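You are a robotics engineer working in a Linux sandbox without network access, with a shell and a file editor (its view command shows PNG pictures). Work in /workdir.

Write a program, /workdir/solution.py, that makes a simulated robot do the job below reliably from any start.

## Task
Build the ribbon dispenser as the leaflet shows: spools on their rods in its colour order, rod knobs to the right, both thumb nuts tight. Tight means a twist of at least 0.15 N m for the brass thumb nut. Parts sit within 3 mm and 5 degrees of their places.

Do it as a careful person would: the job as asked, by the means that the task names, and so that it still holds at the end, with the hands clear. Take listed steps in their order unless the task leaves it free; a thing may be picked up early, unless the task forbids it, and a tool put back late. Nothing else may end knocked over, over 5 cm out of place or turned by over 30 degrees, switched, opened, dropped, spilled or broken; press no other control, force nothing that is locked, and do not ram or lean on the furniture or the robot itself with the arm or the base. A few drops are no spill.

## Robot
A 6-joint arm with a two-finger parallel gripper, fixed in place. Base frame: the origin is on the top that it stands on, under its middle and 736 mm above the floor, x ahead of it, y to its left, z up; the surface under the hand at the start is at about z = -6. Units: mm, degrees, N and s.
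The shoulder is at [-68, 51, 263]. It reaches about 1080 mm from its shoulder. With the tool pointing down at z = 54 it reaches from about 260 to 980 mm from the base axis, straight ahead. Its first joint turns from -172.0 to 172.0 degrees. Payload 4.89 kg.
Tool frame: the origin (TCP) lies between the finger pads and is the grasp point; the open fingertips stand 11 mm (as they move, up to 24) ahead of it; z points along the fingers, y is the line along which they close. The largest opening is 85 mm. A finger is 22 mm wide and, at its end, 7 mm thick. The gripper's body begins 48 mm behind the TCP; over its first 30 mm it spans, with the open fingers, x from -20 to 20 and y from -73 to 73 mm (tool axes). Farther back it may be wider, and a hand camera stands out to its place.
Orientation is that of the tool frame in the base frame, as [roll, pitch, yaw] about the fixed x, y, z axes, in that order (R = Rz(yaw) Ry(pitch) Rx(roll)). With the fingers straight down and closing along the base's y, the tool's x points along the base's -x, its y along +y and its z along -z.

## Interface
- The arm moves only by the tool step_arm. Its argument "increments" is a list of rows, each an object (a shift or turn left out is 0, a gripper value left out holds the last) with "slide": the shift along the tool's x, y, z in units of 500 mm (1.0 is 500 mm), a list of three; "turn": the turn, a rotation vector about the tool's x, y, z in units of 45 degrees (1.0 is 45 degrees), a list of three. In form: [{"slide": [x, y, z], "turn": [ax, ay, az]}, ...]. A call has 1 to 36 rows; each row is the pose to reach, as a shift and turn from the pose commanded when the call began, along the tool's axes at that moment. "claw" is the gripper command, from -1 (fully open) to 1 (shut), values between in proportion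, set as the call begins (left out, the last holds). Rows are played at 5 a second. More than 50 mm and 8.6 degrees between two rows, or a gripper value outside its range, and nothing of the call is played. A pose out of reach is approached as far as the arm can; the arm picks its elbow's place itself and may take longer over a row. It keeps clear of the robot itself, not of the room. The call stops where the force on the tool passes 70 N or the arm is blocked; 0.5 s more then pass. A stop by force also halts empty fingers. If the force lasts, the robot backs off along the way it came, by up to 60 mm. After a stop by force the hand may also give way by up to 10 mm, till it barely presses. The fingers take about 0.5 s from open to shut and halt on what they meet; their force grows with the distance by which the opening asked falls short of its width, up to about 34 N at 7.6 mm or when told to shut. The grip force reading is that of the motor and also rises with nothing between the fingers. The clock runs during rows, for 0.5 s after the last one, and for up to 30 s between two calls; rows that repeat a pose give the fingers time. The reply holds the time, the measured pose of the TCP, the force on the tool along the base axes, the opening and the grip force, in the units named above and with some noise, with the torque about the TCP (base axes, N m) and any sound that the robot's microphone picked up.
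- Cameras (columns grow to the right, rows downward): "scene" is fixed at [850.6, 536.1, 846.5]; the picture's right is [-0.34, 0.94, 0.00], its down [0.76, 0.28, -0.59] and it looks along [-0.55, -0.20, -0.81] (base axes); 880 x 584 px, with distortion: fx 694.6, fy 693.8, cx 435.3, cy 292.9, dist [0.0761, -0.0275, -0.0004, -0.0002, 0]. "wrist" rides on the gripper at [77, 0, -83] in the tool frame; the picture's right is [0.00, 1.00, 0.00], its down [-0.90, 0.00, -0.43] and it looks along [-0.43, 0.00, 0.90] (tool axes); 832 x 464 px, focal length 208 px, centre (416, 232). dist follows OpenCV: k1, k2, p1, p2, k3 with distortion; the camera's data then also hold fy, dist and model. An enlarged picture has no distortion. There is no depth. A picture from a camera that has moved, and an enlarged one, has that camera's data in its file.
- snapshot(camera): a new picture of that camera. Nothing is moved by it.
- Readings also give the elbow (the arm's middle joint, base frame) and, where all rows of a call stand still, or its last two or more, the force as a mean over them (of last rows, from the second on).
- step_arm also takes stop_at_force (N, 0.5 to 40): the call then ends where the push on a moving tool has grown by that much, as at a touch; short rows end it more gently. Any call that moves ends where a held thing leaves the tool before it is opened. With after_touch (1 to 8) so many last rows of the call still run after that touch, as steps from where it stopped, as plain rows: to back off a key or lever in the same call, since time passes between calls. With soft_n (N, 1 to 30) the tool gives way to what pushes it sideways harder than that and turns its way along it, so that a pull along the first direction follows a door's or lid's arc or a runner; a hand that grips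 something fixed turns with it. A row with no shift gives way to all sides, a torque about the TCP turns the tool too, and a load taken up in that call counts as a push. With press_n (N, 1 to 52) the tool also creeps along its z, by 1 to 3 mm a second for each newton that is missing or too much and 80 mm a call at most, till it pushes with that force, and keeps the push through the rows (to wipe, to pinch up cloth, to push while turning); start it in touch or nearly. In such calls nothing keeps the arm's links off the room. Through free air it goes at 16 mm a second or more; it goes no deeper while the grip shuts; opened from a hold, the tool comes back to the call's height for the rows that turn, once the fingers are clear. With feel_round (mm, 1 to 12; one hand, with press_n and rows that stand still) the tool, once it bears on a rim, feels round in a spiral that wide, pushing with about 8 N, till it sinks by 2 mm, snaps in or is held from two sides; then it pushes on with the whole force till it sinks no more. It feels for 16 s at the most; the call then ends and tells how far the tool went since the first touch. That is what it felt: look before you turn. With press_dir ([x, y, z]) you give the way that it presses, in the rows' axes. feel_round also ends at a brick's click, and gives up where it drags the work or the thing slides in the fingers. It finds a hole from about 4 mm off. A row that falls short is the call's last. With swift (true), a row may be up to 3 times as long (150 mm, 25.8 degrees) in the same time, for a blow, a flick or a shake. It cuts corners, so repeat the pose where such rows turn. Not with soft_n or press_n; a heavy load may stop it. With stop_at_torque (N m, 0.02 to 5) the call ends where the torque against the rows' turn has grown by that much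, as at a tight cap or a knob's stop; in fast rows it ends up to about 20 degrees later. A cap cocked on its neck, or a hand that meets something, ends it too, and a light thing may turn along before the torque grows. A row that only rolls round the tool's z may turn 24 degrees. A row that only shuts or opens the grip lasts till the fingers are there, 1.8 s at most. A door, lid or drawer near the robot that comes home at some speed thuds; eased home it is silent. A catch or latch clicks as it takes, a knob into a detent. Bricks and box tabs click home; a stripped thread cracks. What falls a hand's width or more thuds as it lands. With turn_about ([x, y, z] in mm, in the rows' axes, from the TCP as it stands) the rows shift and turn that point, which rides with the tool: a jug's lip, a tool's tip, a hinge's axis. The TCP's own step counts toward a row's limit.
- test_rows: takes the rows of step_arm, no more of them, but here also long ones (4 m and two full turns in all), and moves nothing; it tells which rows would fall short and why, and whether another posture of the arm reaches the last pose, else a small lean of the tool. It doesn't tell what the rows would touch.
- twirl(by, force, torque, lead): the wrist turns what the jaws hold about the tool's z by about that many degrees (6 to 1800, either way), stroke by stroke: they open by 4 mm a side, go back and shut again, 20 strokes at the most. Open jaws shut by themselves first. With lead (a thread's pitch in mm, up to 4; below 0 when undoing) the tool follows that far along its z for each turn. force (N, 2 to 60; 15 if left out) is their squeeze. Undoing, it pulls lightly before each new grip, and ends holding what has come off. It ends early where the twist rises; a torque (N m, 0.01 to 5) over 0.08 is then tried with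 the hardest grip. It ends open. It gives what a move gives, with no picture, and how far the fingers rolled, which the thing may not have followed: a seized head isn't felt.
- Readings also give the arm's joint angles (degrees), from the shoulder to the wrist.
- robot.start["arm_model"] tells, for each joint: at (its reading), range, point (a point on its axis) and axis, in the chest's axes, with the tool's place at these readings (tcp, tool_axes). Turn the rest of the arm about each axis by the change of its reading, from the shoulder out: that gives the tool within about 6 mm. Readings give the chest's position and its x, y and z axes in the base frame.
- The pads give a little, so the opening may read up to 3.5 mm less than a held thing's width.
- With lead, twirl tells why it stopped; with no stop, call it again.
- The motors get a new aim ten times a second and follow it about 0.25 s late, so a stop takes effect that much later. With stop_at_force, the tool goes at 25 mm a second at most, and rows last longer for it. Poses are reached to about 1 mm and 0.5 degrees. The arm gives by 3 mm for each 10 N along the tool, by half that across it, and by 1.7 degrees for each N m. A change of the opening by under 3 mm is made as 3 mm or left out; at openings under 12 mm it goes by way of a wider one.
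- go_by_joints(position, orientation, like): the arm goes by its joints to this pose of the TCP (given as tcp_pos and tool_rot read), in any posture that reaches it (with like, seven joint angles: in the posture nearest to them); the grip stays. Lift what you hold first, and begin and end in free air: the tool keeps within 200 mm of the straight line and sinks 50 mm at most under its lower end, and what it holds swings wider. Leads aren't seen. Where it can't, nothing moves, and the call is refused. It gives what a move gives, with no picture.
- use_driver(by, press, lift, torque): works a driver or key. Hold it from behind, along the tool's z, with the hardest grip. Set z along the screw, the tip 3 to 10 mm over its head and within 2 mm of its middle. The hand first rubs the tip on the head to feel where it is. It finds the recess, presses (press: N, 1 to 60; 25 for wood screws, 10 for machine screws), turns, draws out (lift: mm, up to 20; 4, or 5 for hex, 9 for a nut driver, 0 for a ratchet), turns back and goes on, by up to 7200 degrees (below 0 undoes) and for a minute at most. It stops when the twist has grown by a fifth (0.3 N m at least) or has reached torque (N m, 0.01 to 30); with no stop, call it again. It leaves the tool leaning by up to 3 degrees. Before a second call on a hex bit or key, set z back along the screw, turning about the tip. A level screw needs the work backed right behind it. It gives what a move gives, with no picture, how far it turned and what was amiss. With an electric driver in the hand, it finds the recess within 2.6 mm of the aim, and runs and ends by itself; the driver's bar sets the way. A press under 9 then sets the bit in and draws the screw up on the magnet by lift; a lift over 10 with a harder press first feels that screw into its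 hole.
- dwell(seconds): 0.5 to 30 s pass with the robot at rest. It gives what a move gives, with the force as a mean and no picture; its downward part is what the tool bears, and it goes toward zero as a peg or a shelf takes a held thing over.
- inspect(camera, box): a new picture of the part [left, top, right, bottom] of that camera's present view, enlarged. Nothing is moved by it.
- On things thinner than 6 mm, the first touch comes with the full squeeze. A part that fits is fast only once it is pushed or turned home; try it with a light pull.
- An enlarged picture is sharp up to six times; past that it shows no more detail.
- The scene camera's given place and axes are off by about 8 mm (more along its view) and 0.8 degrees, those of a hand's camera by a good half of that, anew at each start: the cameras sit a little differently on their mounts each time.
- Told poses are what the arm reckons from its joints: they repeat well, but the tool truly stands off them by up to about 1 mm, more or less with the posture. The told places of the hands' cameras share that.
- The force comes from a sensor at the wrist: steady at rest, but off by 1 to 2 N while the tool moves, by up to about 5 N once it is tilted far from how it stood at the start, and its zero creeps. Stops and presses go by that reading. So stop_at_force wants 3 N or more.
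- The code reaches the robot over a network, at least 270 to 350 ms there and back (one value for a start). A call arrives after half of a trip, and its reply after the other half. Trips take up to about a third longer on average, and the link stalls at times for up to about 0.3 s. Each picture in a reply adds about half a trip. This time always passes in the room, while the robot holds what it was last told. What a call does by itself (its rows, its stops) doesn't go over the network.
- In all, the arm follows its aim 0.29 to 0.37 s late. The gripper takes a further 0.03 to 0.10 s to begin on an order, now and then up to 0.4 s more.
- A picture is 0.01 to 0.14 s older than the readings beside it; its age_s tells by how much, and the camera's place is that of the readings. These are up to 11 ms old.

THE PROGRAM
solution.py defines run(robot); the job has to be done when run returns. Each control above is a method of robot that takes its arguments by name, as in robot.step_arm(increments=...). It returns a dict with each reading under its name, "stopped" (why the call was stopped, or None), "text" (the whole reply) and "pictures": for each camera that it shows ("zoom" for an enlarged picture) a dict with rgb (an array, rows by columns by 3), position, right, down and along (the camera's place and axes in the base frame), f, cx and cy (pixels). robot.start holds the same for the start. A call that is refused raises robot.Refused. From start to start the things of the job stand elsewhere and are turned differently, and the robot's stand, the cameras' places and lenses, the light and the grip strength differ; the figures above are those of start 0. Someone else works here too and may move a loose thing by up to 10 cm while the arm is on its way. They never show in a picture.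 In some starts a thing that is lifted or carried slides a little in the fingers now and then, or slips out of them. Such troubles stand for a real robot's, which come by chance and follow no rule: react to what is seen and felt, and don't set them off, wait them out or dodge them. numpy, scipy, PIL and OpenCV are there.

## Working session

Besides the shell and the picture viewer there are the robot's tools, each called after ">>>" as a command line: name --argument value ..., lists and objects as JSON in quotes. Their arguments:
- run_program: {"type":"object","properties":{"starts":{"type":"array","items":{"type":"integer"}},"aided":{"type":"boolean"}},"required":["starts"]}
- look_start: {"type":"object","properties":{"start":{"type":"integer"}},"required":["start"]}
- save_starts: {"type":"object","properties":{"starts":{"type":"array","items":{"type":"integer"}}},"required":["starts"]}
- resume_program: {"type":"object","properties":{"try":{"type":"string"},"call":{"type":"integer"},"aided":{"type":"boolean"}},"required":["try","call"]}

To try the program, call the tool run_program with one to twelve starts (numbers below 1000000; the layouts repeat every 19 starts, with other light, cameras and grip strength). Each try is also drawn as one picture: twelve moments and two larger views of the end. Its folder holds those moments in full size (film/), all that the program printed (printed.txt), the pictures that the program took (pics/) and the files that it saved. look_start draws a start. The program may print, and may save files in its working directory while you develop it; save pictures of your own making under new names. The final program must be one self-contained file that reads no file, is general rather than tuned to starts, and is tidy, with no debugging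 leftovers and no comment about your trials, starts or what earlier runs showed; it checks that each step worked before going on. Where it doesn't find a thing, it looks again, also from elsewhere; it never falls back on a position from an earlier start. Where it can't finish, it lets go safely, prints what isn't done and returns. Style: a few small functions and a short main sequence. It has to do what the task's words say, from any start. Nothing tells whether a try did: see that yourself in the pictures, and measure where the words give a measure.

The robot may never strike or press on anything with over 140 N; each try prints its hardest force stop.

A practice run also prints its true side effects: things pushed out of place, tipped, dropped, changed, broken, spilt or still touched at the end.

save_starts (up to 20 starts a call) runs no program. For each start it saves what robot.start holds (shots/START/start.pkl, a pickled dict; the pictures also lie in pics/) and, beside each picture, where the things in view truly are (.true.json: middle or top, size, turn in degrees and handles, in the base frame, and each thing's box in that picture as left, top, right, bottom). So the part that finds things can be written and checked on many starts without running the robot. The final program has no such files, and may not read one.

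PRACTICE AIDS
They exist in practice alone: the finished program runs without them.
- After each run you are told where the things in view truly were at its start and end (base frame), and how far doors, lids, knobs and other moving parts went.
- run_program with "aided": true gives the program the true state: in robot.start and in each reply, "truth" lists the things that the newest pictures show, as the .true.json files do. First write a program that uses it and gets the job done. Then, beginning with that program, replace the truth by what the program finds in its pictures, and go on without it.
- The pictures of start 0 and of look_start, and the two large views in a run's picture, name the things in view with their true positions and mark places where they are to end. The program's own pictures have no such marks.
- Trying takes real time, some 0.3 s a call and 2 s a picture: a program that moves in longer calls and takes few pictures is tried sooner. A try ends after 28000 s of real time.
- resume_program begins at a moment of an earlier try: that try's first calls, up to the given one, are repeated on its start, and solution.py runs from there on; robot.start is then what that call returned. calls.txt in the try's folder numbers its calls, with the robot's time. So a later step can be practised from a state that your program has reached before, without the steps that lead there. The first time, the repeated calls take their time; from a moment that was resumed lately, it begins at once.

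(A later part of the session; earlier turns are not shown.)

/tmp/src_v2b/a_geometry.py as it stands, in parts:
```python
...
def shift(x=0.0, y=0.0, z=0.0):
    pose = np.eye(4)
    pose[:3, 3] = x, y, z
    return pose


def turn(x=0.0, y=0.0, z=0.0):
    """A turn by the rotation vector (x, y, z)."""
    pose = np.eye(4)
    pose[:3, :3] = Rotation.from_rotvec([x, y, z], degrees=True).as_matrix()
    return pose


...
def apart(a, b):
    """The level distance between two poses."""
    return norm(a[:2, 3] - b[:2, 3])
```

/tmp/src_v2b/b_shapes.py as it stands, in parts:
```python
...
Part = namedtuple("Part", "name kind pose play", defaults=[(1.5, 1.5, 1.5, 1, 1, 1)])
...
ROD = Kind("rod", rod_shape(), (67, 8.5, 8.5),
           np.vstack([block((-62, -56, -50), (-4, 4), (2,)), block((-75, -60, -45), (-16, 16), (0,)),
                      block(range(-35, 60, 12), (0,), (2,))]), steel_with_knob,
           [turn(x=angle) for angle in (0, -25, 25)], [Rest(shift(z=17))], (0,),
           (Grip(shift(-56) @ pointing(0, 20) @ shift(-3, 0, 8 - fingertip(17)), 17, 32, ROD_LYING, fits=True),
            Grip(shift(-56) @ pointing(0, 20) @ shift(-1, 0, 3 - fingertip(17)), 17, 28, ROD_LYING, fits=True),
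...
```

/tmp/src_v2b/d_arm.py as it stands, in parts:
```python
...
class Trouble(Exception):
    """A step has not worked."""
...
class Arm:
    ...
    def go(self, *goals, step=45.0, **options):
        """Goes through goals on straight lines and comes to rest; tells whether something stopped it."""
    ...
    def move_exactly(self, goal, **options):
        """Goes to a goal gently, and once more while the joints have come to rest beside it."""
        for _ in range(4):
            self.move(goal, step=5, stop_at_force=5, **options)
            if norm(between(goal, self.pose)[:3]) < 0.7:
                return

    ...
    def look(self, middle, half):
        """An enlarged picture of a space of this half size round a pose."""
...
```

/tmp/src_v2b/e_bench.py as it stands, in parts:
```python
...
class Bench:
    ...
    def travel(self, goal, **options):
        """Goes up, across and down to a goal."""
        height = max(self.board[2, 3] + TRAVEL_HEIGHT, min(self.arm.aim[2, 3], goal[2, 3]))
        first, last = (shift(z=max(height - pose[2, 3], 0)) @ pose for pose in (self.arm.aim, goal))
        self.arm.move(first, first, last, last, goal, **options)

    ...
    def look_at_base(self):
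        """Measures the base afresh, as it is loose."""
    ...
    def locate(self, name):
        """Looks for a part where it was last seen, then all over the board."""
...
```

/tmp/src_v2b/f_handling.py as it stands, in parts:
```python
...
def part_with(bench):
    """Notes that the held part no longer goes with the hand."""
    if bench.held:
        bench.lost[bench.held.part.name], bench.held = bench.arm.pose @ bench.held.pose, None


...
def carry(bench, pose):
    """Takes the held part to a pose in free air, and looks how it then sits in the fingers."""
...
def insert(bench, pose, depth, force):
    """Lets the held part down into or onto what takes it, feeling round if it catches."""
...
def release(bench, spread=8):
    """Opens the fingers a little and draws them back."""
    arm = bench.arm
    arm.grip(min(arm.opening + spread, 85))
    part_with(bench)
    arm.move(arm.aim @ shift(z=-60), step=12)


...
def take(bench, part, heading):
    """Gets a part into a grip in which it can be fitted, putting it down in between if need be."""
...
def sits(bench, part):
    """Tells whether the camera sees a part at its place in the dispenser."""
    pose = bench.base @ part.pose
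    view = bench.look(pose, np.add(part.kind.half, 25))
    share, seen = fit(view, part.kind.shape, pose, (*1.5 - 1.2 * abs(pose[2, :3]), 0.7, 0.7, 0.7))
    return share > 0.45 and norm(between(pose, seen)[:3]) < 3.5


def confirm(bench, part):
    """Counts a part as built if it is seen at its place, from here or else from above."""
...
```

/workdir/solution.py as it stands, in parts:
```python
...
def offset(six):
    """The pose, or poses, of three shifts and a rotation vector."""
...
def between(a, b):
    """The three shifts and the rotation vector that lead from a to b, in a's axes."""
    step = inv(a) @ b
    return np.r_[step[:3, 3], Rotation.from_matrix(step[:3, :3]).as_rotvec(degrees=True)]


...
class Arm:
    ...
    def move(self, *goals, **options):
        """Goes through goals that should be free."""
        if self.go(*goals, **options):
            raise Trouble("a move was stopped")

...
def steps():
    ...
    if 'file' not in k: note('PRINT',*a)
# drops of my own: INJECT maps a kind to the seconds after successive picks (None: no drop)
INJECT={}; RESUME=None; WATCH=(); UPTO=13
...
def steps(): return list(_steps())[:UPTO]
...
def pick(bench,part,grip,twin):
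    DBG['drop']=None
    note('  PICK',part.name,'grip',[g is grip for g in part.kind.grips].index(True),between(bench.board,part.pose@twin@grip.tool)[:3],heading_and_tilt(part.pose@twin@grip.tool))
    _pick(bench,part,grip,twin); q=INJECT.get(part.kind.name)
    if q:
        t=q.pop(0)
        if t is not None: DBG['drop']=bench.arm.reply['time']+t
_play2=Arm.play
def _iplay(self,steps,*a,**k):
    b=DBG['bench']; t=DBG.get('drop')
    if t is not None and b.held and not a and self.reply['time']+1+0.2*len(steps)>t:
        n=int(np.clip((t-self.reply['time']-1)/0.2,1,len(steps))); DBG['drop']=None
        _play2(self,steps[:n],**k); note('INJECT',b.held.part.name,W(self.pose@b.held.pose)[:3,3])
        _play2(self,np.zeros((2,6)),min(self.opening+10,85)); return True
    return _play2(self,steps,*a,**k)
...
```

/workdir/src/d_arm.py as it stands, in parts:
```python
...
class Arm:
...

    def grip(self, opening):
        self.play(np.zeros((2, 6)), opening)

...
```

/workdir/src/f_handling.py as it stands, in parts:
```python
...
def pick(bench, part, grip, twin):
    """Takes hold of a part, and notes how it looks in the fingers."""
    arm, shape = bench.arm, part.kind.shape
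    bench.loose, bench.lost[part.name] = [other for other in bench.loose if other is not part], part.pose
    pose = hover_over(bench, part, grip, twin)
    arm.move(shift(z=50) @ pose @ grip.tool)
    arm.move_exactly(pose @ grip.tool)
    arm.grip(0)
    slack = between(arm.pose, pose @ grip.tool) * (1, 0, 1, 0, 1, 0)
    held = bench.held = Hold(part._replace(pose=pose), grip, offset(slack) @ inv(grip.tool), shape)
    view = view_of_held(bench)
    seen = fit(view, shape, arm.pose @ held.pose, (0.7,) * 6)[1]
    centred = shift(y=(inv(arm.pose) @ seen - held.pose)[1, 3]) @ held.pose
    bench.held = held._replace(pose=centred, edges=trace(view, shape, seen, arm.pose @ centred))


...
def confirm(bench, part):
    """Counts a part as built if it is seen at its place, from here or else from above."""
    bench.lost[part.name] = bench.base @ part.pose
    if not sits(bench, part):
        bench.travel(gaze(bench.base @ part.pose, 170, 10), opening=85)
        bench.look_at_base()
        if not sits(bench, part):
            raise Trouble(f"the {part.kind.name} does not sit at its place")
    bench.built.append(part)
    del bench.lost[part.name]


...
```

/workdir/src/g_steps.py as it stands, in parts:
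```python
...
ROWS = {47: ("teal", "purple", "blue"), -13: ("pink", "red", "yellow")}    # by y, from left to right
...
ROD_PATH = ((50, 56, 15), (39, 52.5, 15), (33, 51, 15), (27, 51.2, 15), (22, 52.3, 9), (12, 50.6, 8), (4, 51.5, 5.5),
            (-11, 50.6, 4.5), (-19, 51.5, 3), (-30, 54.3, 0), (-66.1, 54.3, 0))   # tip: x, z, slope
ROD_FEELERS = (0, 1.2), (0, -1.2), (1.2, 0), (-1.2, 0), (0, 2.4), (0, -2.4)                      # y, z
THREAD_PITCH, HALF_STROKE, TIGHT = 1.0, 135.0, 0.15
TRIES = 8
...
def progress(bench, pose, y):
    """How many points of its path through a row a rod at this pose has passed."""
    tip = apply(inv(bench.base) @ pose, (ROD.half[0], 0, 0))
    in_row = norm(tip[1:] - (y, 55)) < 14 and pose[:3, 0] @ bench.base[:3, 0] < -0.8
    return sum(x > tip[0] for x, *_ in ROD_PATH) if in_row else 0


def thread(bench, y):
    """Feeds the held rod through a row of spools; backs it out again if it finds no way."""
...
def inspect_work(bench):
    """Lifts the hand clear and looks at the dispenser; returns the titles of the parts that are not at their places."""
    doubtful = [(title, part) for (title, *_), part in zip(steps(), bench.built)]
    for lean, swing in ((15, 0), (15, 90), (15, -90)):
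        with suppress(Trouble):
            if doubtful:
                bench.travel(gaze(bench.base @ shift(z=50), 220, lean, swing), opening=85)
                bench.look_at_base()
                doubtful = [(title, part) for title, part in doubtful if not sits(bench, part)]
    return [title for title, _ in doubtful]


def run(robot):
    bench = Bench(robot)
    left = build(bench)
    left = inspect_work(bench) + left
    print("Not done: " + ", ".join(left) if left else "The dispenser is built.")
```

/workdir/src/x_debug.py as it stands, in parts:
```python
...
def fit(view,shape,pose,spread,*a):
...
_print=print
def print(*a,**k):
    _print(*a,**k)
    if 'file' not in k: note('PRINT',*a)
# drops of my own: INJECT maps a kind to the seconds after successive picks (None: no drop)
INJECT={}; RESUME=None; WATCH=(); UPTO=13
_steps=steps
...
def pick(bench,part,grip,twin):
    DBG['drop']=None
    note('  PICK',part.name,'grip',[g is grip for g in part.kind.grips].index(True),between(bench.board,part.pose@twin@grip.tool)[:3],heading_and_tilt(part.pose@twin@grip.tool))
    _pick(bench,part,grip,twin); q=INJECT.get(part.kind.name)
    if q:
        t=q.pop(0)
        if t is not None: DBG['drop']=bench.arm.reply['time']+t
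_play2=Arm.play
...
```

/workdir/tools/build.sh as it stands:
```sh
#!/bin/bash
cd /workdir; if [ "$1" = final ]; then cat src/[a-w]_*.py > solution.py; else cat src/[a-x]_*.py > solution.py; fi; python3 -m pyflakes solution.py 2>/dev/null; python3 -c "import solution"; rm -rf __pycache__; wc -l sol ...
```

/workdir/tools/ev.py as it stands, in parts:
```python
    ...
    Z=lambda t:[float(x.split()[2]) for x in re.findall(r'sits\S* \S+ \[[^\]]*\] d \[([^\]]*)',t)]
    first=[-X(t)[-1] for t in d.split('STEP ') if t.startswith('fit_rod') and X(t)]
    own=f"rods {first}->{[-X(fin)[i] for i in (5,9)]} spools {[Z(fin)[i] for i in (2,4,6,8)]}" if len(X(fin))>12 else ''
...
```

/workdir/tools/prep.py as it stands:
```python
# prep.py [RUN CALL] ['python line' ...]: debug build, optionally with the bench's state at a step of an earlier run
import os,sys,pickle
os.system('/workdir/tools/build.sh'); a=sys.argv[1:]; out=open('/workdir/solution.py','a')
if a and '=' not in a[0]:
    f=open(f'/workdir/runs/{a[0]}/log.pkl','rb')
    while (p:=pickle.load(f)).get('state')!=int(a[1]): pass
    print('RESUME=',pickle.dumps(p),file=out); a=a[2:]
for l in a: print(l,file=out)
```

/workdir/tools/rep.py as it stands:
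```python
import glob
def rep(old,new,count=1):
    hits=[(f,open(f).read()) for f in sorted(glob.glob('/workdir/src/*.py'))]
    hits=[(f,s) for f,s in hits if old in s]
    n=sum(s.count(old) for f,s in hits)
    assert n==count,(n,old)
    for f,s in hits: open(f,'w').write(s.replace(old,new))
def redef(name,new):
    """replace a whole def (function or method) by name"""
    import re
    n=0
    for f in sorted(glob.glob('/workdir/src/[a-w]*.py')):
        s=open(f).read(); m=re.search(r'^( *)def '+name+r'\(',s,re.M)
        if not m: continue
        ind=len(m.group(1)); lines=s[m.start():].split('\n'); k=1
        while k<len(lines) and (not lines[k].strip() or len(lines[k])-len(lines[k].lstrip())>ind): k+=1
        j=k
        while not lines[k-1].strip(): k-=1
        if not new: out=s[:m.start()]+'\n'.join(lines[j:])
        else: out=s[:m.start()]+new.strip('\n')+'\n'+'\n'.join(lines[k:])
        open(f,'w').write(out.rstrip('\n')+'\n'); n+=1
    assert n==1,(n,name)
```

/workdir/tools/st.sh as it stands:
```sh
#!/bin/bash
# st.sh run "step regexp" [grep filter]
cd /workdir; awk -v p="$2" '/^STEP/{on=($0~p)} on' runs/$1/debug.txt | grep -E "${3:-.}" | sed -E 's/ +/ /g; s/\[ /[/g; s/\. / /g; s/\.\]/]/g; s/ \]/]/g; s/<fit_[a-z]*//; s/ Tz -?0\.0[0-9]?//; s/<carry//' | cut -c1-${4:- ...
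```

```bash
cd /workdir && grep -h -E "sits\S* 0\.[0-5]" runs/028*/debug.txt | sed -E 's/ +/ /g' | cut -c1-150; for r in 028_start8 028_start16; do tools/st.sh $r "fit_rod" "sits|look_at|exactly \[|lower|STOP|STEP|\[6[0-9]\.?[0-9]? " 150; done; grep -h -B2 "first touch" runs/02[48]*/debug.txt | sed -E 's/ +/ /g' | cut -c1-140
```

```text
 FIT v114 sits<inspect_work 0.45 [ 5.9 48.1 52.9] d [-1.1 -1.2 -0. -0. 0.1 0.1] -true spool rod [ 0. 0.2 -0.2] tilt 90
 FIT v116 sits<inspect_work 0.54 [ 0.3 -12.5 51.4] d [ 0. 0.5 1.2 -0.1 0.1 -0. ] -true red ribbon [ 2.1 -0.3 -0.7] tilt 90
 FIT v117 sits<inspect_work 0.42 [ 5.2 48.5 53. ] d [-0.4 -0.9 0. 0. -0.2 -0.1] -true spool rod [0.1 0.4 0.7] tilt 90
 FIT v119 sits<inspect_work 0.59 [ 0.8 -12.2 51.4] d [ 0. 0.2 1.1 0.2 -0. -0. ] -true red ribbon [ 1.4 -0.4 0.2] tilt 90
STEP fit_rod 47 5 call 179
 FIT v52 look_at_held 0.91 [123.6 47 75.2] d [-0 -0.2 0 0 0 -0] -true spool rod [-0.6 0.6 -0.1] tilt 105
 FIT v52 look_at_held 0.92 [124 47 74.9] d [-0.5 -0.2 0.4 -0 0.2 0] -true spool rod [-0.2 0.6 -0.4] tilt 105
 FIT v53 look_at_base 0.72 [-0.6 0.7 24.8] d [-0.9 0.9 -0.2 0 0 0.3] -true dispenser [-0 0.5 0.5] tilt 0
 #205 t426 feed<thread [64.7 47.9 67.7] F [0.1 -0 -0.5] op 16.4 
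 #206 t428 move_exactly [68.2 47.4 68.1] F [-0.8 0.2 -0.6] op 16.4 
 #207 t430 move_exactly [68.2 47.4 68.1] F [-0.4 -0.1 -0.7] op 16.4 
 #208 t431 move_exactly [68.7 48.3 67.8] F [-0.7 -0.1 -0.7] op 16.4 
 #209 t432 lower [69.1 48.5 66.8] F [-0.9 0.2 0.9] op 16.4 STOP
 #210 t434 grip<release [69.1 48.4 66.8] F [-0.7 0.2 0.1] op 24.5 
 FIT v54 sits<confirm 0.75 [4.7 47.7 52.7] d [-0.5 0 -0.1 0 -0 -0.2] -true spool rod [-0.4 0.6 0.4] tilt 90
STEP fit_rod -13 9 call 343
 FIT v89 look_at_held 0.83 [123.4 -12.7 74.5] d [-0 0.1 -0 -0 0 0] -true spool rod [0.1 -0.2 0.2] tilt 105
 FIT v89 look_at_held 0.83 [123.7 -12.7 74.4] d [-0.5 0.1 0.4 -0 0.3 0] -true spool rod [0.4 -0.2 0.1] tilt 105
 FIT v90 look_at_base 0.92 [0.2 1.2 24.8] d [-0.1 1.1 -0.2 0 0 -0.1] -true dispenser [0.7 1.1 0.5] tilt 0
 #371 t762 lower [69.3 -12 67] F [-0.8 -0.7 0.8] op 16.8 STOP
 FIT v91 sits<confirm 0.77 [4.7 -11.9 52.7] d [0.5 0.2 -0.1 0 0.1 -0.1] -true spool rod [0.3 -0 0.5] tilt 90
STEP fit_rod 47 5 call 189
 FIT v53 look_at_held 0.93 [123.7 47.8 75.6] d [0 0 0 0 -0 -0] -true spool rod [0.8 0.3 -0.5] tilt 104
 FIT v53 look_at_held 1.00 [123.8 47.8 75.6] d [-0.1 0 0 0 0.1 -0] -true spool rod [0.9 0.3 -0.4] tilt 104
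 FIT v54 look_at_base 0.86 [-0.3 -0.2 25] d [-0.8 -0.4 -0 0 0 0.1] -true dispenser [-0.2 0 -0.1] tilt 0
 #215 t454 feed<thread [65.2 48 69.2] F [0.9 0.2 -0.5] op 16.3 
 #216 t455 move_exactly [68.3 48.1 70] F [-0 0.9 -0.6] op 16.3 
 #217 t457 move_exactly [69.1 48.3 69.3] F [-0.1 0.6 -0.2] op 16.3 
 #218 t458 lower [69.2 48.1 67.4] F [0.1 0.4 0.8] op 16.3 STOP
 #219 t460 grip<release [69.2 48.1 67.4] F [-0 0.2 0.6] op 24.3 
 FIT v55 sits<confirm 0.70 [4.6 47.7 52.9] d [-0.1 -0.9 -0.1 -0 0 -0.1] -true spool rod [0.7 -0.2 -0.2] tilt 90
STEP fit_rod -13 9 call 336
 FIT v87 look_at_held 0.94 [122.9 -12.5 75] d [0 -0.4 0 0 0 -0] -true spool rod [0.7 0.1 -0.1] tilt 105
 FIT v87 look_at_held 0.88 [123.5 -12.5 73.4] d [0.1 -0.4 0.4 -0 -1.3 -0] -true spool rod [1.3 0.1 -1.7] tilt 105
 FIT v88 look_at_base 0.87 [0.4 0.4 24.9] d [0.3 -0.1 -0.1 0 0 -0.2] -true dispenser [0.5 0.6 -0.2] tilt 0
 #365 t748 lower [69 -12.4 67.7] F [-0.3 0.5 0.6] op 16.3 STOP
 FIT v89 sits<confirm 0.69 [4.9 -12.7 52.8] d [0.5 0 -0 0 -0.2 -0.3] -true spool rod [0.7 -0.6 -0.2] tilt 90
 #57 t128 move_exactly<guide [-40.5 17.1 83.5] F [ 0.1 0.1 -0.2] Tz 0.03 op 8.0 
 #58 t130 lower<insert [-40.6 17.2 78.5] F [ 0.1 -0.4 -0.6] Tz -0.01 op 8.0 STOP
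 #59 t137 insert<fit_panel [-40.7 16.4 66.6] F [0. 1. 0.3] Tz -0.02 op 8.0 STOP the tool went since the first touch: [0.3, -0.6, -0.1] stopp
--
 #526 t1067 move_exactly<guide [ 48.2 -68.7 82.5] F [ 0.1 -0.5 0.5] Tz 0.02 op 25.2 
 #527 t1068 lower<insert [ 48.6 -68.9 79.6] F [ 0.4 -0.7 1.2] Tz -0.01 op 25.2 STOP
 #528 t1072 insert<fit_nut [ 49.2 -69.8 74.4] F [ 0.5 -0.5 1.5] Tz -0.03 op 25.2 STOP the tool went since the first touch: [1.1, -0.2, -5.1]
--
 #471 t989 move_exactly<guide [ 49.1 -69.2 83.1] F [-0.7 0.4 0.4] Tz 0.02 op 26.4 
 #472 t991 lower<insert [ 49.4 -69.5 79.5] F [-1.3 0.8 1. ] Tz 0.02 op 26.4 STOP
 #473 t994 insert<fit_nut [ 48.9 -70. 74.5] F [-0.1 0.2 1.4] Tz 0.04 op 26.4 STOP the tool went since the first touch: [-0.8, -0.1, -5.0] st
--
 #475 t984 move_exactly<guide [ 49.9 -69.4 84.4] F [-0.4 0.3 -1.2] Tz 0.01 op 26.4 
 #476 t985 lower<insert [ 49.7 -69.2 79.4] F [ 0.4 0.1 -1.1] Tz 0.02 op 25.9 STOP
 #477 t992 insert<fit_nut [ 48.5 -70.1 75. ] F [-0.6 -0.1 0. ] Tz 0.03 op 25.9 STOP the tool went since the first touch: [-1.2, -0.5, -4.5] 
--
 #393 t805 move_exactly<guide [ 1.1 -69.4 78.3] F [-0.2 0.2 -0.5] Tz -0.02 op 19.9 
 #394 t807 lower<insert [ 0.8 -69.3 74.2] F [ 0.5 0.3 -0.6] Tz -0.03 op 19.9 STOP
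 #395 t814 insert<fit_bar [ -1.6 -70.4 55. ] F [ 0.4 -0.4 0.6] Tz -0.03 op 19.9 STOP the tool went since the first touch: [-2.3, -0.9, -0.1]
--
 #480 t1005 move_exactly<guide [ 50.3 -68.6 83.4] F [-0.2 -0.2 -0.1] Tz -0.02 op 26.2 
 #481 t1007 lower<insert [ 50.7 -68.1 80. ] F [0.6 0.2 0.8] Tz -0.01 op 26.2 STOP
 #482 t1014 insert<fit_nut [ 50.3 -69.3 75.1] F [-0.3 -0.8 0.8] Tz -0.04 op 25.9 STOP the tool went since the first touch: [-0.5, -1.2, -4.8
```

```bash
cd /workdir && cat > tools/sup.py <<'E'
import sys,re,collections,numpy as np
S=collections.defaultdict(list)
for r in sys.argv[1:]:
    L=re.findall(r'FIT (v\d+) (\S+) (\S+) .*?-true (\S+ \w*)',open(r+'/debug.txt').read()); best={}
    for v,w,u,n in L:
        k=(w.split('<')[0],'spool' if 'rib' in n else n.strip()); best[(v,k)]=max(best.get((v,k),0),float(u))
    for (v,k),u in best.items(): S[k].append(u)
for w in sorted({k[0] for k in S}): print(w,'; '.join(f"{k[1]} n{len(v)} {' '.join(f'{x:.2f}'[1:] for x in sorted(v)[:3])} med {np.median(v):.2f}" for k,v in S.items() if k[0]==w))
E
python3 tools/sup.py runs/02[248]*; python3 - <<'E'
import sys; sys.path.insert(0,'tools')
from rep import *
rep('''    def grip(self, opening):''','''    def nudge(self, direction, distance):
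        """Goes a short way, and makes up for what the joints fall short of it or overrun it."""
        start = self.pose[:3, 3]
        for _ in range(5):
            rest = distance - (self.pose[:3, 3] - start) @ direction
            if abs(rest) < 0.3 or self.go(shift(*rest * direction) @ self.aim, step=3, stop_at_force=4):
                return

    def grip(self, opening):''')
rep("""    seen = fit(view, shape, arm.pose @ held.pose, (0.7,) * 6)[1]
""","""    share, seen = fit(view, shape, arm.pose @ held.pose, (0.7,) * 6)
    if share < 0.4:
        part_with(bench)
        raise Trouble("the part sits amiss in the fingers")
""")
redef('sits','''
def misfit(bench, part):
    """How far the camera sees a part from its place, along the dispenser's axes; infinite if it is not seen."""
    pose = bench.base @ part.pose
    view = bench.look(pose, np.add(part.kind.half, 25))
    share, seen = fit(view, part.kind.shape, pose, (*1.5 - 1.2 * abs(pose[2, :3]), 0.7, 0.7, 0.7))
    return (inv(bench.base) @ seen - part.pose)[:3, 3] if share > 0.4 else np.full(3, np.inf)
''')
rep("""    if not sits(bench, part):
        bench.travel(""","""    if norm(misfit(bench, part)) > 3.5:
        bench.travel(""")
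rep("        if not sits(bench, part):\n","        if norm(misfit(bench, part)) > 3.5:\n")
rep("if not sits(bench, part)]","if norm(misfit(bench, part)) > 3]")
redef('fit_rod','''
def centre_row(bench, y):
    """Draws a rod along by its knob till it and the spools that ride on it are all close to their places."""
    left, _, right, rod = (part for part in bench.built if part.pose[1, 3] == y)
    arm, grip, along = bench.arm, ROD.grips[0], bench.base[:3, 0]
    for _ in range(4):
        bench.travel(bench.base @ rod.pose @ grip.tool @ shift(z=-60), opening=grip.opening)
        bench.look_at_base()
        errors = np.array([misfit(bench, part)[0] for part in (left, right, rod)])
        if not 2.1 < abs(errors).max() < np.inf:
            return
        arm.move_exactly(bench.base @ shift(errors[2]) @ rod.pose @ grip.tool)
        arm.grip(0)
        lead = errors[2] - errors[:2].mean()
        if abs(lead) > 1.8:
            arm.nudge(along, -errors[2] - np.copysign(END_PLAY, lead))
            arm.nudge(along, np.copysign(END_PLAY, lead))
        else:
            arm.nudge(along, -errors[:2].mean())
        release(bench)


def fit_rod(bench, y):
    """The rod drags the spools against the left panel; so it goes in a little too far and brings them back."""
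    place, rod = shift(5, y, 53) @ turn(z=180), bench.locate("rod")
    if "rod" in bench.lost and not progress(bench, rod.pose, y):
        confirm(bench, bench.built.pop())
    take(bench, rod, 180)
    if not progress(bench, bench.held.part.pose, y):
        carry(bench, bench.base @ shift(118, 0, 22) @ place @ turn(y=15))
        bench.look_at_base()
    thread(bench, y)
    bench.arm.go(shift(z=-1) @ bench.arm.aim, stop_at_force=3)
    bench.arm.nudge(bench.base[:3, 0], END_PLAY)
    release(bench)
    bench.built[-3:] = [spool._replace(pose=shift(x, y, 51.5) @ turn(y=90))
                        for spool, x in zip(bench.built[-3:], (-23.5, 0, 23.5))]
    confirm(bench, Part("rod", ROD, place))
    centre_row(bench, y)
''')
rep("THREAD_PITCH, HALF_STROKE, TIGHT =","END_PLAY = 3.2                                                             # between a centred row and a panel\nTHREAD_PITCH, HALF_STROKE, TIGHT =")
rep("(-66.1, 54.3, 0)","(-65.7, 54.3, 0)")
rep("""    left = inspect_work(bench) + left
""","""    if not left:
        for y in ROWS:
            with suppress(Trouble):
                centre_row(bench, y)
    left = inspect_work(bench) + left
""")
E
sed -i 's/sits/misfit/g' tools/ev.py; python3 - <<'E'
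s=open('/workdir/tools/ev.py').read()
s=s.replace("first=[-X(t)[-1] for t in d.split('STEP ') if t.startswith('fit_rod') and X(t)]","first=re.findall(r'misfit<centre_row \\S+ \\[[^\\]]*\\] d \\[([^\\]]*)',d); first=' '.join(f'{a.split()[2]},{b.split()[2]},{-float(c.split()[0])}' for a,b,c in zip(first[::3],first[1::3],first[2::3]))")
open('/workdir/tools/ev.py','w').write(s)
E
python3 tools/prep.py 028_start8 22 "INJECT=dict(panel=[1.5,2.5,3.5,4.5,None,3,8,None])" "UPTO=2"
```

```text
hover_over green side n10 .82 .87 .87 med 0.88; spool n69 .02 .04 .96 med 0.99; spool rod n13 .69 .75 .78 med 0.80; guide bar n4 .89 .94 .96 med 0.95; brass thum n8 .89 .95 .95 med 0.96
look_at_base dispenser n63 .72 .80 .80 med 0.89
look_at_held green side n10 .84 .88 .89 med 0.93; spool n62 .94 .95 .96 med 0.99; spool rod n9 .81 .83 .86 med 0.92; guide bar n4 .90 .94 .97 med 0.95; brass thum n8 .77 .81 .83 med 0.85
pick green side n10 .73 .75 .76 med 0.77; spool n60 .93 .94 .95 med 0.98; spool rod n9 .74 .76 .77 med 0.79; guide bar n4 .96 .98 .98 med 0.98; brass thum n8 .87 .88 .90 med 0.91
sits green side n18 .81 .83 .84 med 0.89; spool n51 .54 .57 .59 med 0.96; spool rod n18 .42 .45 .63 med 0.70; guide bar n8 .87 .90 .91 med 0.93; brass thum n16 .77 .80 .81 med 0.88
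1477 solution.py
```

>>> resume_program --try "028_start8" --call 22 --aided true

```text
start 8: the program crashed; ended at 426 s after 173 calls; force stops 0; side effects: none; picture: runs/029_start8/film.png
truly, at the start (base frame, mm): green side panel middle [347.0, 197.0, 29.0], turned 1.0 degrees; green side panel middle [402.0, 198.0, 29.0], turned 1.0 degrees; spool rod middle [692.0, 194.0, 14.0], turned -179.0 degrees; spool rod middle [747.0, 196.0, 14.0], turned -179.0 degrees; pink ribbon spool middle [320.0, 76.0, 8.0], turned 1.0 degrees; red ribbon spool middle [785.0, 70.0, 8.0], turned 1.0 degrees; yellow ribbon spool middle [687.0, -17.0, 8.0], turned 1.0 degrees; teal ribbon spool middle [413.0, -44.0, 8.0], turned 161.0 degrees; purple ribbon spool middle [690.0, 68.0, 8.0], turned 1.0 degrees; blue ribbon spool middle [399.0, 40.0, 8.0], turned 62.0 degrees; guide bar middle [802.0, 201.0, 14.0], turned 91.0 degrees; brass thumb nut middle [493.0, -11.0, 5.0], turned -99.0 degrees; brass thumb nut middle [586.0, -9.0, 5.0], turned 1.0 degrees
truly, at the end (base frame, mm): green side panel middle [508.0, 156.0, 35.0], turned 2.0 degrees; green side panel middle [588.0, 158.0, 35.0], turned 1.0 degrees; spool rod middle [692.0, 194.0, 14.0], turned -179.0 degrees; spool rod middle [747.0, 196.0, 14.0], turned -179.0 degrees; pink ribbon spool middle [320.0, 76.0, 8.0], turned 1.0 degrees; red ribbon spool middle [785.0, 70.0, 8.0], turned 1.0 degrees; yellow ribbon spool middle [687.0, -17.0, 8.0], turned 1.0 degrees; teal ribbon spool middle [413.0, -44.0, 8.0], turned 161.0 degrees; purple ribbon spool middle [690.0, 68.0, 8.0], turned 1.0 degrees; blue ribbon spool middle [399.0, 40.0, 8.0], turned 62.0 degrees; guide bar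 middle [802.0, 201.0, 14.0], turned 91.0 degrees; brass thumb nut middle [493.0, -11.0, 5.0], turned -99.0 degrees; brass thumb nut middle [586.0, -9.0, 5.0], turned 1.0 degrees; dispenser base middle [548.0, 141.0, 22.0], turned 1.0 degrees; cream work board middle [549.0, 116.0, 2.0], turned 1.0 degrees; leaflet middle [659.0, 408.0, 124.0], turned 2.0 degrees
right panel: a move was stopped.
right panel: a move was stopped.
right panel: a move was stopped.
right panel: a move was stopped.
left panel: a move was stopped.
left panel: the part is not in the fingers.
Traceback (most recent call last):
  File "solution.py", line 1356, in run
    centre_row(bench, y)
    ~~~~~~~~~~^^^^^^^^^^
  File "solution.py", line 1211, in centre_row
    left, _, right, rod = (part for part in bench.built if part.pose[1, 3] == y)
    ^^^^^^^^^^^^^^^^^^^
ValueError: not enough values to unpack (expected 4, got 0)
```

```bash
cd /workdir && python3 - <<'E'
import sys; sys.path.insert(0,'tools')
from rep import *
rep("""    if not left:
        for y in ROWS:
            with suppress(Trouble):
                centre_row(bench, y)
""","""    for rod in (part for part in bench.built if part.kind is ROD):
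        with suppress(Trouble):
            centre_row(bench, rod.pose[1, 3])
""")
E
tools/st.sh 029_start8 panel "STEP|INJ|EXAM|PICK|PRINT|first|misfit" 190
```

```text
STEP fit_panel 40.5 0 call None
 PICK panel grip 0 [-145.4 59.8 61] [270.9 -0 0 0]
INJECT panel [-145 58.9 55.2]
PRINT right panel: a move was stopped.
STEP fit_panel 40.5 0 call 38
 EXAMINE v4 panel (array([-145.3, 59.6, 30.4]), [0.01, 0.01, 1.0]) true (array([-200.7, 58.9, 31.3]), 0) (array([-144.7, 59.2, 31.3]), 0)
 PICK panel grip 0 [-145 59.3 59.9] [270.5 0.5 0.4 0]
INJECT panel [-87.7 46.1 55.9]
PRINT right panel: a move was stopped.
STEP fit_panel 40.5 0 call 59
 EXAMINE v9 panel (array([-88.2, 46.7, 28.5]), [0.01, 0.01, 1.0]) true (array([-200.7, 58.9, 31.3]), 0) (array([-87.9, 46.4, 29.3]), 0)
 PICK panel grip 0 [-87.9 46.5 58] [270.5 0.5 0.5 0]
INJECT panel [40.9 16.7 66.6]
PRINT right panel: a move was stopped.
STEP fit_panel 40.5 0 call 80
 EXAMINE v14 panel (array([40.4, 17.1, 36.7]), [-0.0, 0.01, 1.0]) true (array([-200.7, 58.9, 31.3]), 0) (array([40.7, 16.6, 37.3]), 0)
 PICK panel grip 0 [40.6 17.2 66.2] [270.8 -0.1 0.5 0]
INJECT panel [40.8 16.3 54.3]
PRINT right panel: a move was stopped.
STEP fit_panel 40.5 0 call 104
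 EXAMINE v21 panel (array([40.1, 17.7, 36.4]), [0.0, 0.0, 1.0]) true (array([-200.7, 58.9, 31.3]), 0) (array([39.7, 17.6, 37.3]), 0)
 PICK panel grip 0 [40.3 17.6 65.9] [270.8 0.2 0.3 0]
 FIT v27 misfit<confirm 0.87 [40.6 16.6 37.7] d [0.6 -0 -0 -0.3 -0 -0.4] -true green side [-0.1 -0 0.4] tilt 0
STEP fit_panel -40.5 1 call 128
 PICK panel grip 0 [-200.2 59.3 61] [270.7 -0 0 0]
INJECT panel [-105.9 34.9 60.1]
PRINT left panel: a move was stopped.
STEP fit_panel -40.5 1 call 144
 EXAMINE v32 panel (array([-106.6, 35.1, 28]), [0.0, 0.0, 1.0]) true (array([-106 , 34.6, 29.3]), 0) (array([40.7, 16.6, 37.3]), 0)
 PICK panel grip 0 [-106.5 35.1 57.5] [270.4 0.1 0.2 0]
INJECT panel [-40.4 16.9 52]
PRINT left panel: the part is not in the fingers.
STEP fit_panel -40.5 1 call 169
 EXAMINE v39 panel (array([-40.7, 17.3, 36.9]), [-0.0, 0.01, 1.0]) true (array([-41.3, 16.7, 37.3]), 0) (array([40.7, 16.6, 37.3]), 0)
 PICK panel grip 0 [-40.5 17.3 66.4] [270.7 -0.1 0.4 0]
 #192 t421 insert [-40.8 15.9 66.6] F [0.4 0.5 0.5] Tz -0.19 op 8.0 STOP the tool went since the first touch: [-0.2, -0.7, -0.1] stopped in row 2: it sank and bears again, or is held from tw
 FIT v45 misfit<confirm 0.84 [-40.5 16.2 37.6] d [0.7 -0 0 -0.4 0 0.6] -true green side [-0.2 0.5 0.4] tilt 0
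```

```bash
cd /workdir && python3 - <<'E'
import sys; sys.path.insert(0,'tools')
from rep import *
rep("        _play2(self,np.zeros((2,6)),min(self.opening+10,85)); return True",
"""        more=[between(offset(steps[n-1]),offset(s)) for s in steps[n:n+2]] or [np.zeros(6)]
        _play2(self,more,min(self.opening+5,85),**k); return True""")
rep("""    if t is not None and b.held and not a and self.reply['time']+1+0.2*len(steps)>t:
        n=int(np.clip((t-self.reply['time']-1)/0.2,1,len(steps))); DBG['drop']=None""",
"""    if t is not None and b.held and not a:
        way=np.cumsum(norm(np.diff(np.array([np.zeros(6),*steps])*(1,1,1,.5,.5,.5),axis=0),axis=1)); DBG['drop']=t-way[-1]
    if t is not None and b.held and not a and way[-1]>t:
        n=int(np.clip((way<t).sum(),1,len(steps))); DBG['drop']=None""")
rep("DBG['drop']=bench.arm.reply['time']+t","DBG['drop']=t")
rep("the seconds after successive picks","the way (mm) after successive picks")
rep('raise Trouble("a move was stopped")','''raise Trouble(f"a move was stopped ({self.reply['stopped']})")''')
E
python3 tools/prep.py 028_start8 22 "INJECT=dict(panel=[60,None,None,None,None,75,None])" "UPTO=2"; sed -i 's/^INJECT=dict(panel=.*/INJECT=dict(panel=[70])/' solution.py; cat >> solution.py <<'E'
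_fp=fit_panel
def fit_panel(bench,x):
    if x<0 and 'second' not in DBG: DBG['second']=1; INJECT['panel']=[100]
    _fp(bench,x)
E
```

```text
1479 solution.py
```

>>> resume_program --try "028_start8" --call 22 --aided true

```text
start 8: the program ran to its end; ended at 268 s after 102 calls; force stops 0; side effects: none; picture: runs/030_start8/film.png
truly, at the start (base frame, mm): green side panel middle [347.0, 197.0, 29.0], turned 1.0 degrees; green side panel middle [402.0, 198.0, 29.0], turned 1.0 degrees; spool rod middle [692.0, 194.0, 14.0], turned -179.0 degrees; spool rod middle [747.0, 196.0, 14.0], turned -179.0 degrees; pink ribbon spool middle [320.0, 76.0, 8.0], turned 1.0 degrees; red ribbon spool middle [785.0, 70.0, 8.0], turned 1.0 degrees; yellow ribbon spool middle [687.0, -17.0, 8.0], turned 1.0 degrees; teal ribbon spool middle [413.0, -44.0, 8.0], turned 161.0 degrees; purple ribbon spool middle [690.0, 68.0, 8.0], turned 1.0 degrees; blue ribbon spool middle [399.0, 40.0, 8.0], turned 62.0 degrees; guide bar middle [802.0, 201.0, 14.0], turned 91.0 degrees; brass thumb nut middle [493.0, -11.0, 5.0], turned -99.0 degrees; brass thumb nut middle [586.0, -9.0, 5.0], turned 1.0 degrees
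truly, at the end (base frame, mm): green side panel middle [508.0, 157.0, 35.0], turned 1.0 degrees; green side panel middle [589.0, 159.0, 35.0], turned 1.0 degrees; spool rod middle [692.0, 194.0, 14.0], turned -179.0 degrees; spool rod middle [747.0, 196.0, 14.0], turned -179.0 degrees; pink ribbon spool middle [320.0, 76.0, 8.0], turned 1.0 degrees; red ribbon spool middle [785.0, 70.0, 8.0], turned 1.0 degrees; yellow ribbon spool middle [687.0, -17.0, 8.0], turned 1.0 degrees; teal ribbon spool middle [413.0, -44.0, 8.0], turned 161.0 degrees; purple ribbon spool middle [690.0, 68.0, 8.0], turned 1.0 degrees; blue ribbon spool middle [399.0, 40.0, 8.0], turned 62.0 degrees; guide bar middle [802.0, 201.0, 14.0], turned 91.0 degrees; brass thumb nut middle [493.0, -11.0, 5.0], turned -99.0 degrees; brass thumb nut middle [586.0, -9.0, 5.0], turned 1.0 degrees; dispenser base middle [548.0, 141.0, 22.0], turned 1.0 degrees; cream work board middle [549.0, 116.0, 2.0], turned 1.0 degrees; leaflet middle [659.0, 408.0, 124.0], turned 2.0 degrees
right panel: a move was stopped (None).
left panel: a move was stopped (None).
The dispenser is built.
```

```bash
cd /workdir && tools/st.sh 030_start8 panel "STEP|INJ|EXAM|PICK|first|misfit" 190
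```

```text
STEP fit_panel 40.5 0 call None
 PICK panel grip 0 [-145.3 59.7 61] [270.8 -0 0 0]
INJECT panel [-101.4 49.3 57.4]
STEP fit_panel 40.5 0 call 38
 EXAMINE v4 panel (array([-102.3, 50.1, 28.2]), [0.0, 0.0, 1.0]) true (array([-200.7, 58.9, 31.3]), 0) (array([-101.8, 49.6, 29.3]), 0)
 PICK panel grip 0 [-102.2 50 57.7] [270.5 0.3 0.2 0]
 FIT v10 misfit<confirm 0.84 [40.4 17 37.8] d [0.1 -0.4 -0 -0.4 -0.2 -0.3] -true green side [-0.3 -0.5 0.5] tilt 0
STEP fit_panel -40.5 1 call 62
 PICK panel grip 0 [-200.2 59.3 61] [270.7 -0 0 0]
INJECT panel [-133.3 41 59.4]
STEP fit_panel -40.5 1 call 78
 EXAMINE v15 panel (array([-104.1, 40.9, 22]), [0.01, 0.99, 0.11]) true (array([-104 , 40.6, 22.3]), 84) (array([40.7, 17.6, 37.3]), 0)
 PICK panel grip 2 [-106.2 35.1 40.8] [92.8 45.4 -4.6 0]
 PICK panel grip 1 [12.7 -117.3 80] [45.8 -32.3 31.4 0]
 FIT v24 misfit<confirm 0.83 [-40.7 16.6 37.6] d [0 -0.6 0 0.2 0.1 -0.3] -true green side [-0.4 -0.1 0.3] tilt 0
```

```bash
cd /workdir && python3 - <<'E'
import sys; sys.path.insert(0,'tools')
from rep import *
rep("""    if q:
        t=q.pop(0)""","""    rng=DBG.setdefault('rng',np.random.default_rng(int(abs(bench.board[0,3])*1000))); key=('n',len(bench.built))
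    ch=CHANCE.get(part.kind.name,0) if isinstance(CHANCE,dict) else CHANCE
    if rng.random()<ch and DBG.get(key,0)<MAXDROPS:
        DBG[key]=DBG.get(key,0)+1; far=apart(part.pose,bench.base)
        DBG['drop']=rng.uniform(3,dict(panel=far+70,spool=far+200,rod=300,bar=far+90,nut=far+40)[part.kind.name] if grip.fits else 170)
    if q:
        t=q.pop(0)""")
rep("INJECT={}; RESUME=None;","INJECT={}; CHANCE=0; MAXDROPS=2; RESUME=None;")
rep("    _print(*a,**k)\n","    if 'file' in k or 'was stopped (None' not in a[0]: _print(*a,**k)\n")
E
python3 tools/prep.py "CHANCE=dict(panel=.8,spool=.45,rod=.9,bar=.9,nut=.8)"
```

```text
1484 solution.py
```

>>> run_program --starts '[0,4,6,10]' --aided true

```text
start 0: the program ran to its end; ended at 1670 s after 808 calls; force stops 0; side effects: none; picture: runs/031_start0/film.png
truly, at the start (base frame, mm): green side panel middle [134.0, 359.0, 32.0], turned 42.0 degrees; green side panel middle [174.0, 396.0, 32.0], turned 42.0 degrees; spool rod middle [394.0, 585.0, 17.0], turned -138.0 degrees; spool rod middle [434.0, 622.0, 17.0], turned -138.0 degrees; pink ribbon spool middle [192.0, 251.0, 11.0], turned 42.0 degrees; red ribbon spool middle [546.0, 553.0, 11.0], turned 42.0 degrees; yellow ribbon spool middle [529.0, 423.0, 11.0], turned 42.0 degrees; teal ribbon spool middle [338.0, 204.0, 11.0], turned -118.0 degrees; purple ribbon spool middle [476.0, 489.0, 11.0], turned 42.0 degrees; blue ribbon spool middle [255.0, 315.0, 11.0], turned 42.0 degrees; guide bar middle [473.0, 663.0, 17.0], turned 132.0 degrees; brass thumb nut middle [358.0, 281.0, 8.0], turned 78.0 degrees; brass thumb nut middle [398.0, 350.0, 8.0], turned -116.0 degrees; leaflet middle [100.0, 621.0, 127.0], turned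 38.0 degrees; dispenser base middle [322.0, 450.0, 25.0], turned 42.0 degrees; cream work board middle [339.0, 432.0, 5.0], turned 42.0 degrees
truly, at the end (base frame, mm): green side panel middle [280.0, 435.0, 38.0], turned 42.0 degrees; green side panel middle [340.0, 490.0, 38.0], turned 42.0 degrees; spool rod middle [293.0, 488.0, 53.0], turned -47.0 degrees; spool rod middle [334.0, 443.0, 53.0], turned -47.0 degrees; pink ribbon spool middle [314.0, 425.0, 51.0], turned -47.0 degrees; red ribbon spool middle [331.0, 440.0, 51.0], turned 133.0 degrees; yellow ribbon spool middle [347.0, 455.0, 51.0], turned 133.0 degrees; teal ribbon spool middle [273.0, 470.0, 51.0], turned -47.0 degrees; purple ribbon spool middle [290.0, 485.0, 51.0], turned -47.0 degrees; blue ribbon spool middle [306.0, 500.0, 51.0], turned 133.0 degrees; guide bar middle [411.0, 448.0, 32.0], turned 23.0 degrees; brass thumb nut middle [358.0, 281.0, 8.0], turned 78.0 degrees; brass thumb nut middle [398.0, 350.0, 8.0], turned -117.0 degrees; dispenser base middle [322.0, 450.0, 25.0], turned 42.0 degrees; cream work board middle [339.0, 432.0, 5.0], turned 42.0 degrees; leaflet middle [92.0, 642.0, 127.0], turned 44.0 degrees
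guide bar: there is no room for the hand.
guide bar: the part is not where it was.
guide bar: there is no room for the hand.
guide bar: there is no room for the hand.
guide bar: there is no room for the hand.
guide bar: there is no room for the hand.
guide bar: there is no room for the hand.
Not done: guide bar, left nut, right nut

start 4: the program ran to its end; ended at 2067 s after 1014 calls; force stops 0; side effects: none; picture: runs/031_start4/film.png
truly, at the start (base frame, mm): green side panel middle [55.0, 375.0, 31.0], turned 52.0 degrees; green side panel middle [89.0, 418.0, 31.0], turned 52.0 degrees; spool rod middle [276.0, 639.0, 16.0], turned -128.0 degrees; spool rod middle [310.0, 683.0, 16.0], turned -128.0 degrees; pink ribbon spool middle [131.0, 277.0, 11.0], turned 52.0 degrees; red ribbon spool middle [431.0, 632.0, 11.0], turned 52.0 degrees; yellow ribbon spool middle [421.0, 475.0, 11.0], turned 63.0 degrees; teal ribbon spool middle [285.0, 259.0, 11.0], turned -129.0 degrees; purple ribbon spool middle [372.0, 558.0, 11.0], turned 52.0 degrees; blue ribbon spool middle [205.0, 320.0, 11.0], turned -41.0 degrees; guide bar middle [341.0, 729.0, 16.0], turned 142.0 degrees; brass thumb nut middle [309.0, 328.0, 7.0], turned -55.0 degrees; brass thumb nut middle [315.0, 389.0, 7.0], turned 172.0 degrees; cream work board middle [246.0, 479.0, 5.0], turned 52.0 degrees; dispenser base middle [226.0, 495.0, 25.0], turned 52.0 degrees
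truly, at the end (base frame, mm): green side panel middle [238.0, 537.0, 37.0], turned 52.0 degrees; green side panel middle [338.0, 458.0, 58.0], turned -36.0 degrees; spool rod middle [276.0, 639.0, 16.0], turned -128.0 degrees; spool rod middle [310.0, 683.0, 16.0], turned -128.0 degrees; pink ribbon spool middle [131.0, 277.0, 11.0], turned 52.0 degrees; red ribbon spool middle [431.0, 632.0, 11.0], turned 52.0 degrees; yellow ribbon spool middle [421.0, 475.0, 11.0], turned 63.0 degrees; teal ribbon spool middle [285.0, 259.0, 11.0], turned -129.0 degrees; purple ribbon spool middle [372.0, 558.0, 11.0], turned 52.0 degrees; blue ribbon spool middle [205.0, 320.0, 11.0], turned -41.0 degrees; guide bar middle [341.0, 729.0, 16.0], turned 142.0 degrees; brass thumb nut middle [309.0, 328.0, 7.0], turned -55.0 degrees; brass thumb nut middle [315.0, 389.0, 7.0], turned 172.0 degrees; dispenser base middle [226.0, 495.0, 25.0], turned 52.0 degrees; cream work board middle [246.0, 479.0, 5.0], turned 52.0 degrees; leaflet middle [-64.0, 556.0, 126.0], turned 54.0 degrees
right panel: there is no room for the hand.
left panel: the part is not to be found.
left panel: the part is not to be found.
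left panel: the part is not to be found.
left panel: the part is not to be found.
left panel: the part is not to be found.
left panel: the part is not to be found.
left panel: the part is not to be found.
left panel: the part is not to be found.
Not done: left panel, teal spool, purple spool, blue spool, rod of the teal spool's row, pink spool, red spool, yellow spool, rod of the pink spool's row, guide bar, left nut, right nut

start 6: the program ran to its end; ended at 2083 s after 1012 calls; force stops 0; side effects: none; picture: runs/031_start6/film.png
truly, at the start (base frame, mm): green side panel middle [79.0, 370.0, 33.0], turned 52.0 degrees; green side panel middle [113.0, 413.0, 33.0], turned 52.0 degrees; spool rod middle [299.0, 635.0, 18.0], turned -128.0 degrees; spool rod middle [333.0, 678.0, 18.0], turned -128.0 degrees; pink ribbon spool middle [155.0, 272.0, 13.0], turned 52.0 degrees; red ribbon spool middle [462.0, 607.0, 13.0], turned -65.0 degrees; yellow ribbon spool middle [459.0, 497.0, 13.0], turned 52.0 degrees; teal ribbon spool middle [294.0, 243.0, 13.0], turned -167.0 degrees; purple ribbon spool middle [396.0, 554.0, 13.0], turned 52.0 degrees; blue ribbon spool middle [233.0, 316.0, 13.0], turned 165.0 degrees; guide bar middle [365.0, 724.0, 18.0], turned 142.0 degrees; brass thumb nut middle [346.0, 370.0, 9.0], turned 52.0 degrees; brass thumb nut middle [390.0, 425.0, 9.0], turned 52.0 degrees; dispenser base middle [250.0, 490.0, 27.0], turned 52.0 degrees; cream work board middle [270.0, 475.0, 7.0], turned 52.0 degrees
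truly, at the end (base frame, mm): green side panel middle [262.0, 532.0, 39.0], turned 52.0 degrees; green side panel middle [313.0, 390.0, 60.0], turned -35.0 degrees; spool rod middle [299.0, 635.0, 18.0], turned -128.0 degrees; spool rod middle [333.0, 678.0, 18.0], turned -128.0 degrees; pink ribbon spool middle [155.0, 272.0, 13.0], turned 52.0 degrees; red ribbon spool middle [462.0, 607.0, 13.0], turned -65.0 degrees; yellow ribbon spool middle [459.0, 497.0, 13.0], turned 52.0 degrees; teal ribbon spool middle [294.0, 243.0, 13.0], turned -167.0 degrees; purple ribbon spool middle [396.0, 554.0, 13.0], turned 52.0 degrees; blue ribbon spool middle [233.0, 316.0, 13.0], turned 165.0 degrees; guide bar middle [365.0, 724.0, 18.0], turned 142.0 degrees; brass thumb nut middle [346.0, 370.0, 9.0], turned 52.0 degrees; brass thumb nut middle [390.0, 425.0, 9.0], turned 52.0 degrees; dispenser base middle [250.0, 490.0, 27.0], turned 52.0 degrees; cream work board middle [270.0, 475.0, 7.0], turned 52.0 degrees; leaflet middle [28.0, 670.0, 128.0], turned 55.0 degrees
right panel: there is no room for the hand.
left panel: the part is not to be found.
left panel: the part is not to be found.
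left panel: the part is not to be found.
left panel: the part is not to be found.
left panel: the part is not to be found.
left panel: the part is not to be found.
left panel: the part is not to be found.
left panel: the part is not to be found.
Not done: left panel, teal spool, purple spool, blue spool, rod of the teal spool's row, pink spool, red spool, yellow spool, rod of the pink spool's row, guide bar, left nut, right nut

start 10: the program ran to its end; ended at 684 s after 286 calls; force stops 0; side effects: none; picture: runs/031_start10/film.png
truly, at the start (base frame, mm): green side panel middle [328.0, 201.0, 34.0], turned 5.0 degrees; green side panel middle [383.0, 206.0, 34.0], turned 5.0 degrees; spool rod middle [672.0, 223.0, 19.0], turned -175.0 degrees; spool rod middle [727.0, 227.0, 19.0], turned -175.0 degrees; pink ribbon spool middle [309.0, 79.0, 13.0], turned 5.0 degrees; red ribbon spool middle [773.0, 105.0, 13.0], turned 5.0 degrees; yellow ribbon spool middle [653.0, 11.0, 13.0], turned 159.0 degrees; teal ribbon spool middle [420.0, -55.0, 12.0], turned -9.0 degrees; purple ribbon spool middle [679.0, 97.0, 13.0], turned 5.0 degrees; blue ribbon spool middle [398.0, 92.0, 13.0], turned 5.0 degrees; guide bar middle [782.0, 236.0, 19.0], turned 95.0 degrees; brass thumb nut middle [467.0, 24.0, 10.0], turned -123.0 degrees; brass thumb nut middle [571.0, 42.0, 10.0], turned -106.0 degrees; leaflet middle [567.0, 455.0, 129.0], turned 4.0 degrees; dispenser base middle [533.0, 159.0, 27.0], turned 5.0 degrees; cream work board middle [535.0, 134.0, 7.0], turned 5.0 degrees
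truly, at the end (base frame, mm): green side panel middle [328.0, 201.0, 34.0], turned 5.0 degrees; green side panel middle [526.0, 89.0, 33.0], turned 170.0 degrees; spool rod middle [672.0, 223.0, 19.0], turned -175.0 degrees; spool rod middle [727.0, 228.0, 19.0], turned -175.0 degrees; pink ribbon spool middle [309.0, 79.0, 13.0], turned 5.0 degrees; red ribbon spool middle [774.0, 105.0, 13.0], turned 5.0 degrees; yellow ribbon spool middle [653.0, 11.0, 13.0], turned 159.0 degrees; teal ribbon spool middle [420.0, -55.0, 12.0], turned -10.0 degrees; purple ribbon spool middle [679.0, 97.0, 13.0], turned 5.0 degrees; blue ribbon spool middle [398.0, 92.0, 13.0], turned 5.0 degrees; guide bar middle [782.0, 236.0, 19.0], turned 95.0 degrees; brass thumb nut middle [468.0, 24.0, 10.0], turned -123.0 degrees; brass thumb nut middle [571.0, 42.0, 10.0], turned -106.0 degrees; dispenser base middle [535.0, 161.0, 27.0], turned 7.0 degrees; cream work board middle [535.0, 134.0, 7.0], turned 5.0 degrees; leaflet middle [567.0, 455.0, 129.0], turned 4.0 degrees
right panel: the part is not in the fingers.
right panel: there is no room for the hand.
right panel: the part is not to be found.
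right panel: there is no room for the hand.
right panel: the part is not to be found.
right panel: there is no room for the hand.
Not done: right panel, left panel, teal spool, purple spool, blue spool, rod of the teal spool's row, pink spool, red spool, yellow spool, rod of the pink spool's row, guide bar, left nut, right nut
```

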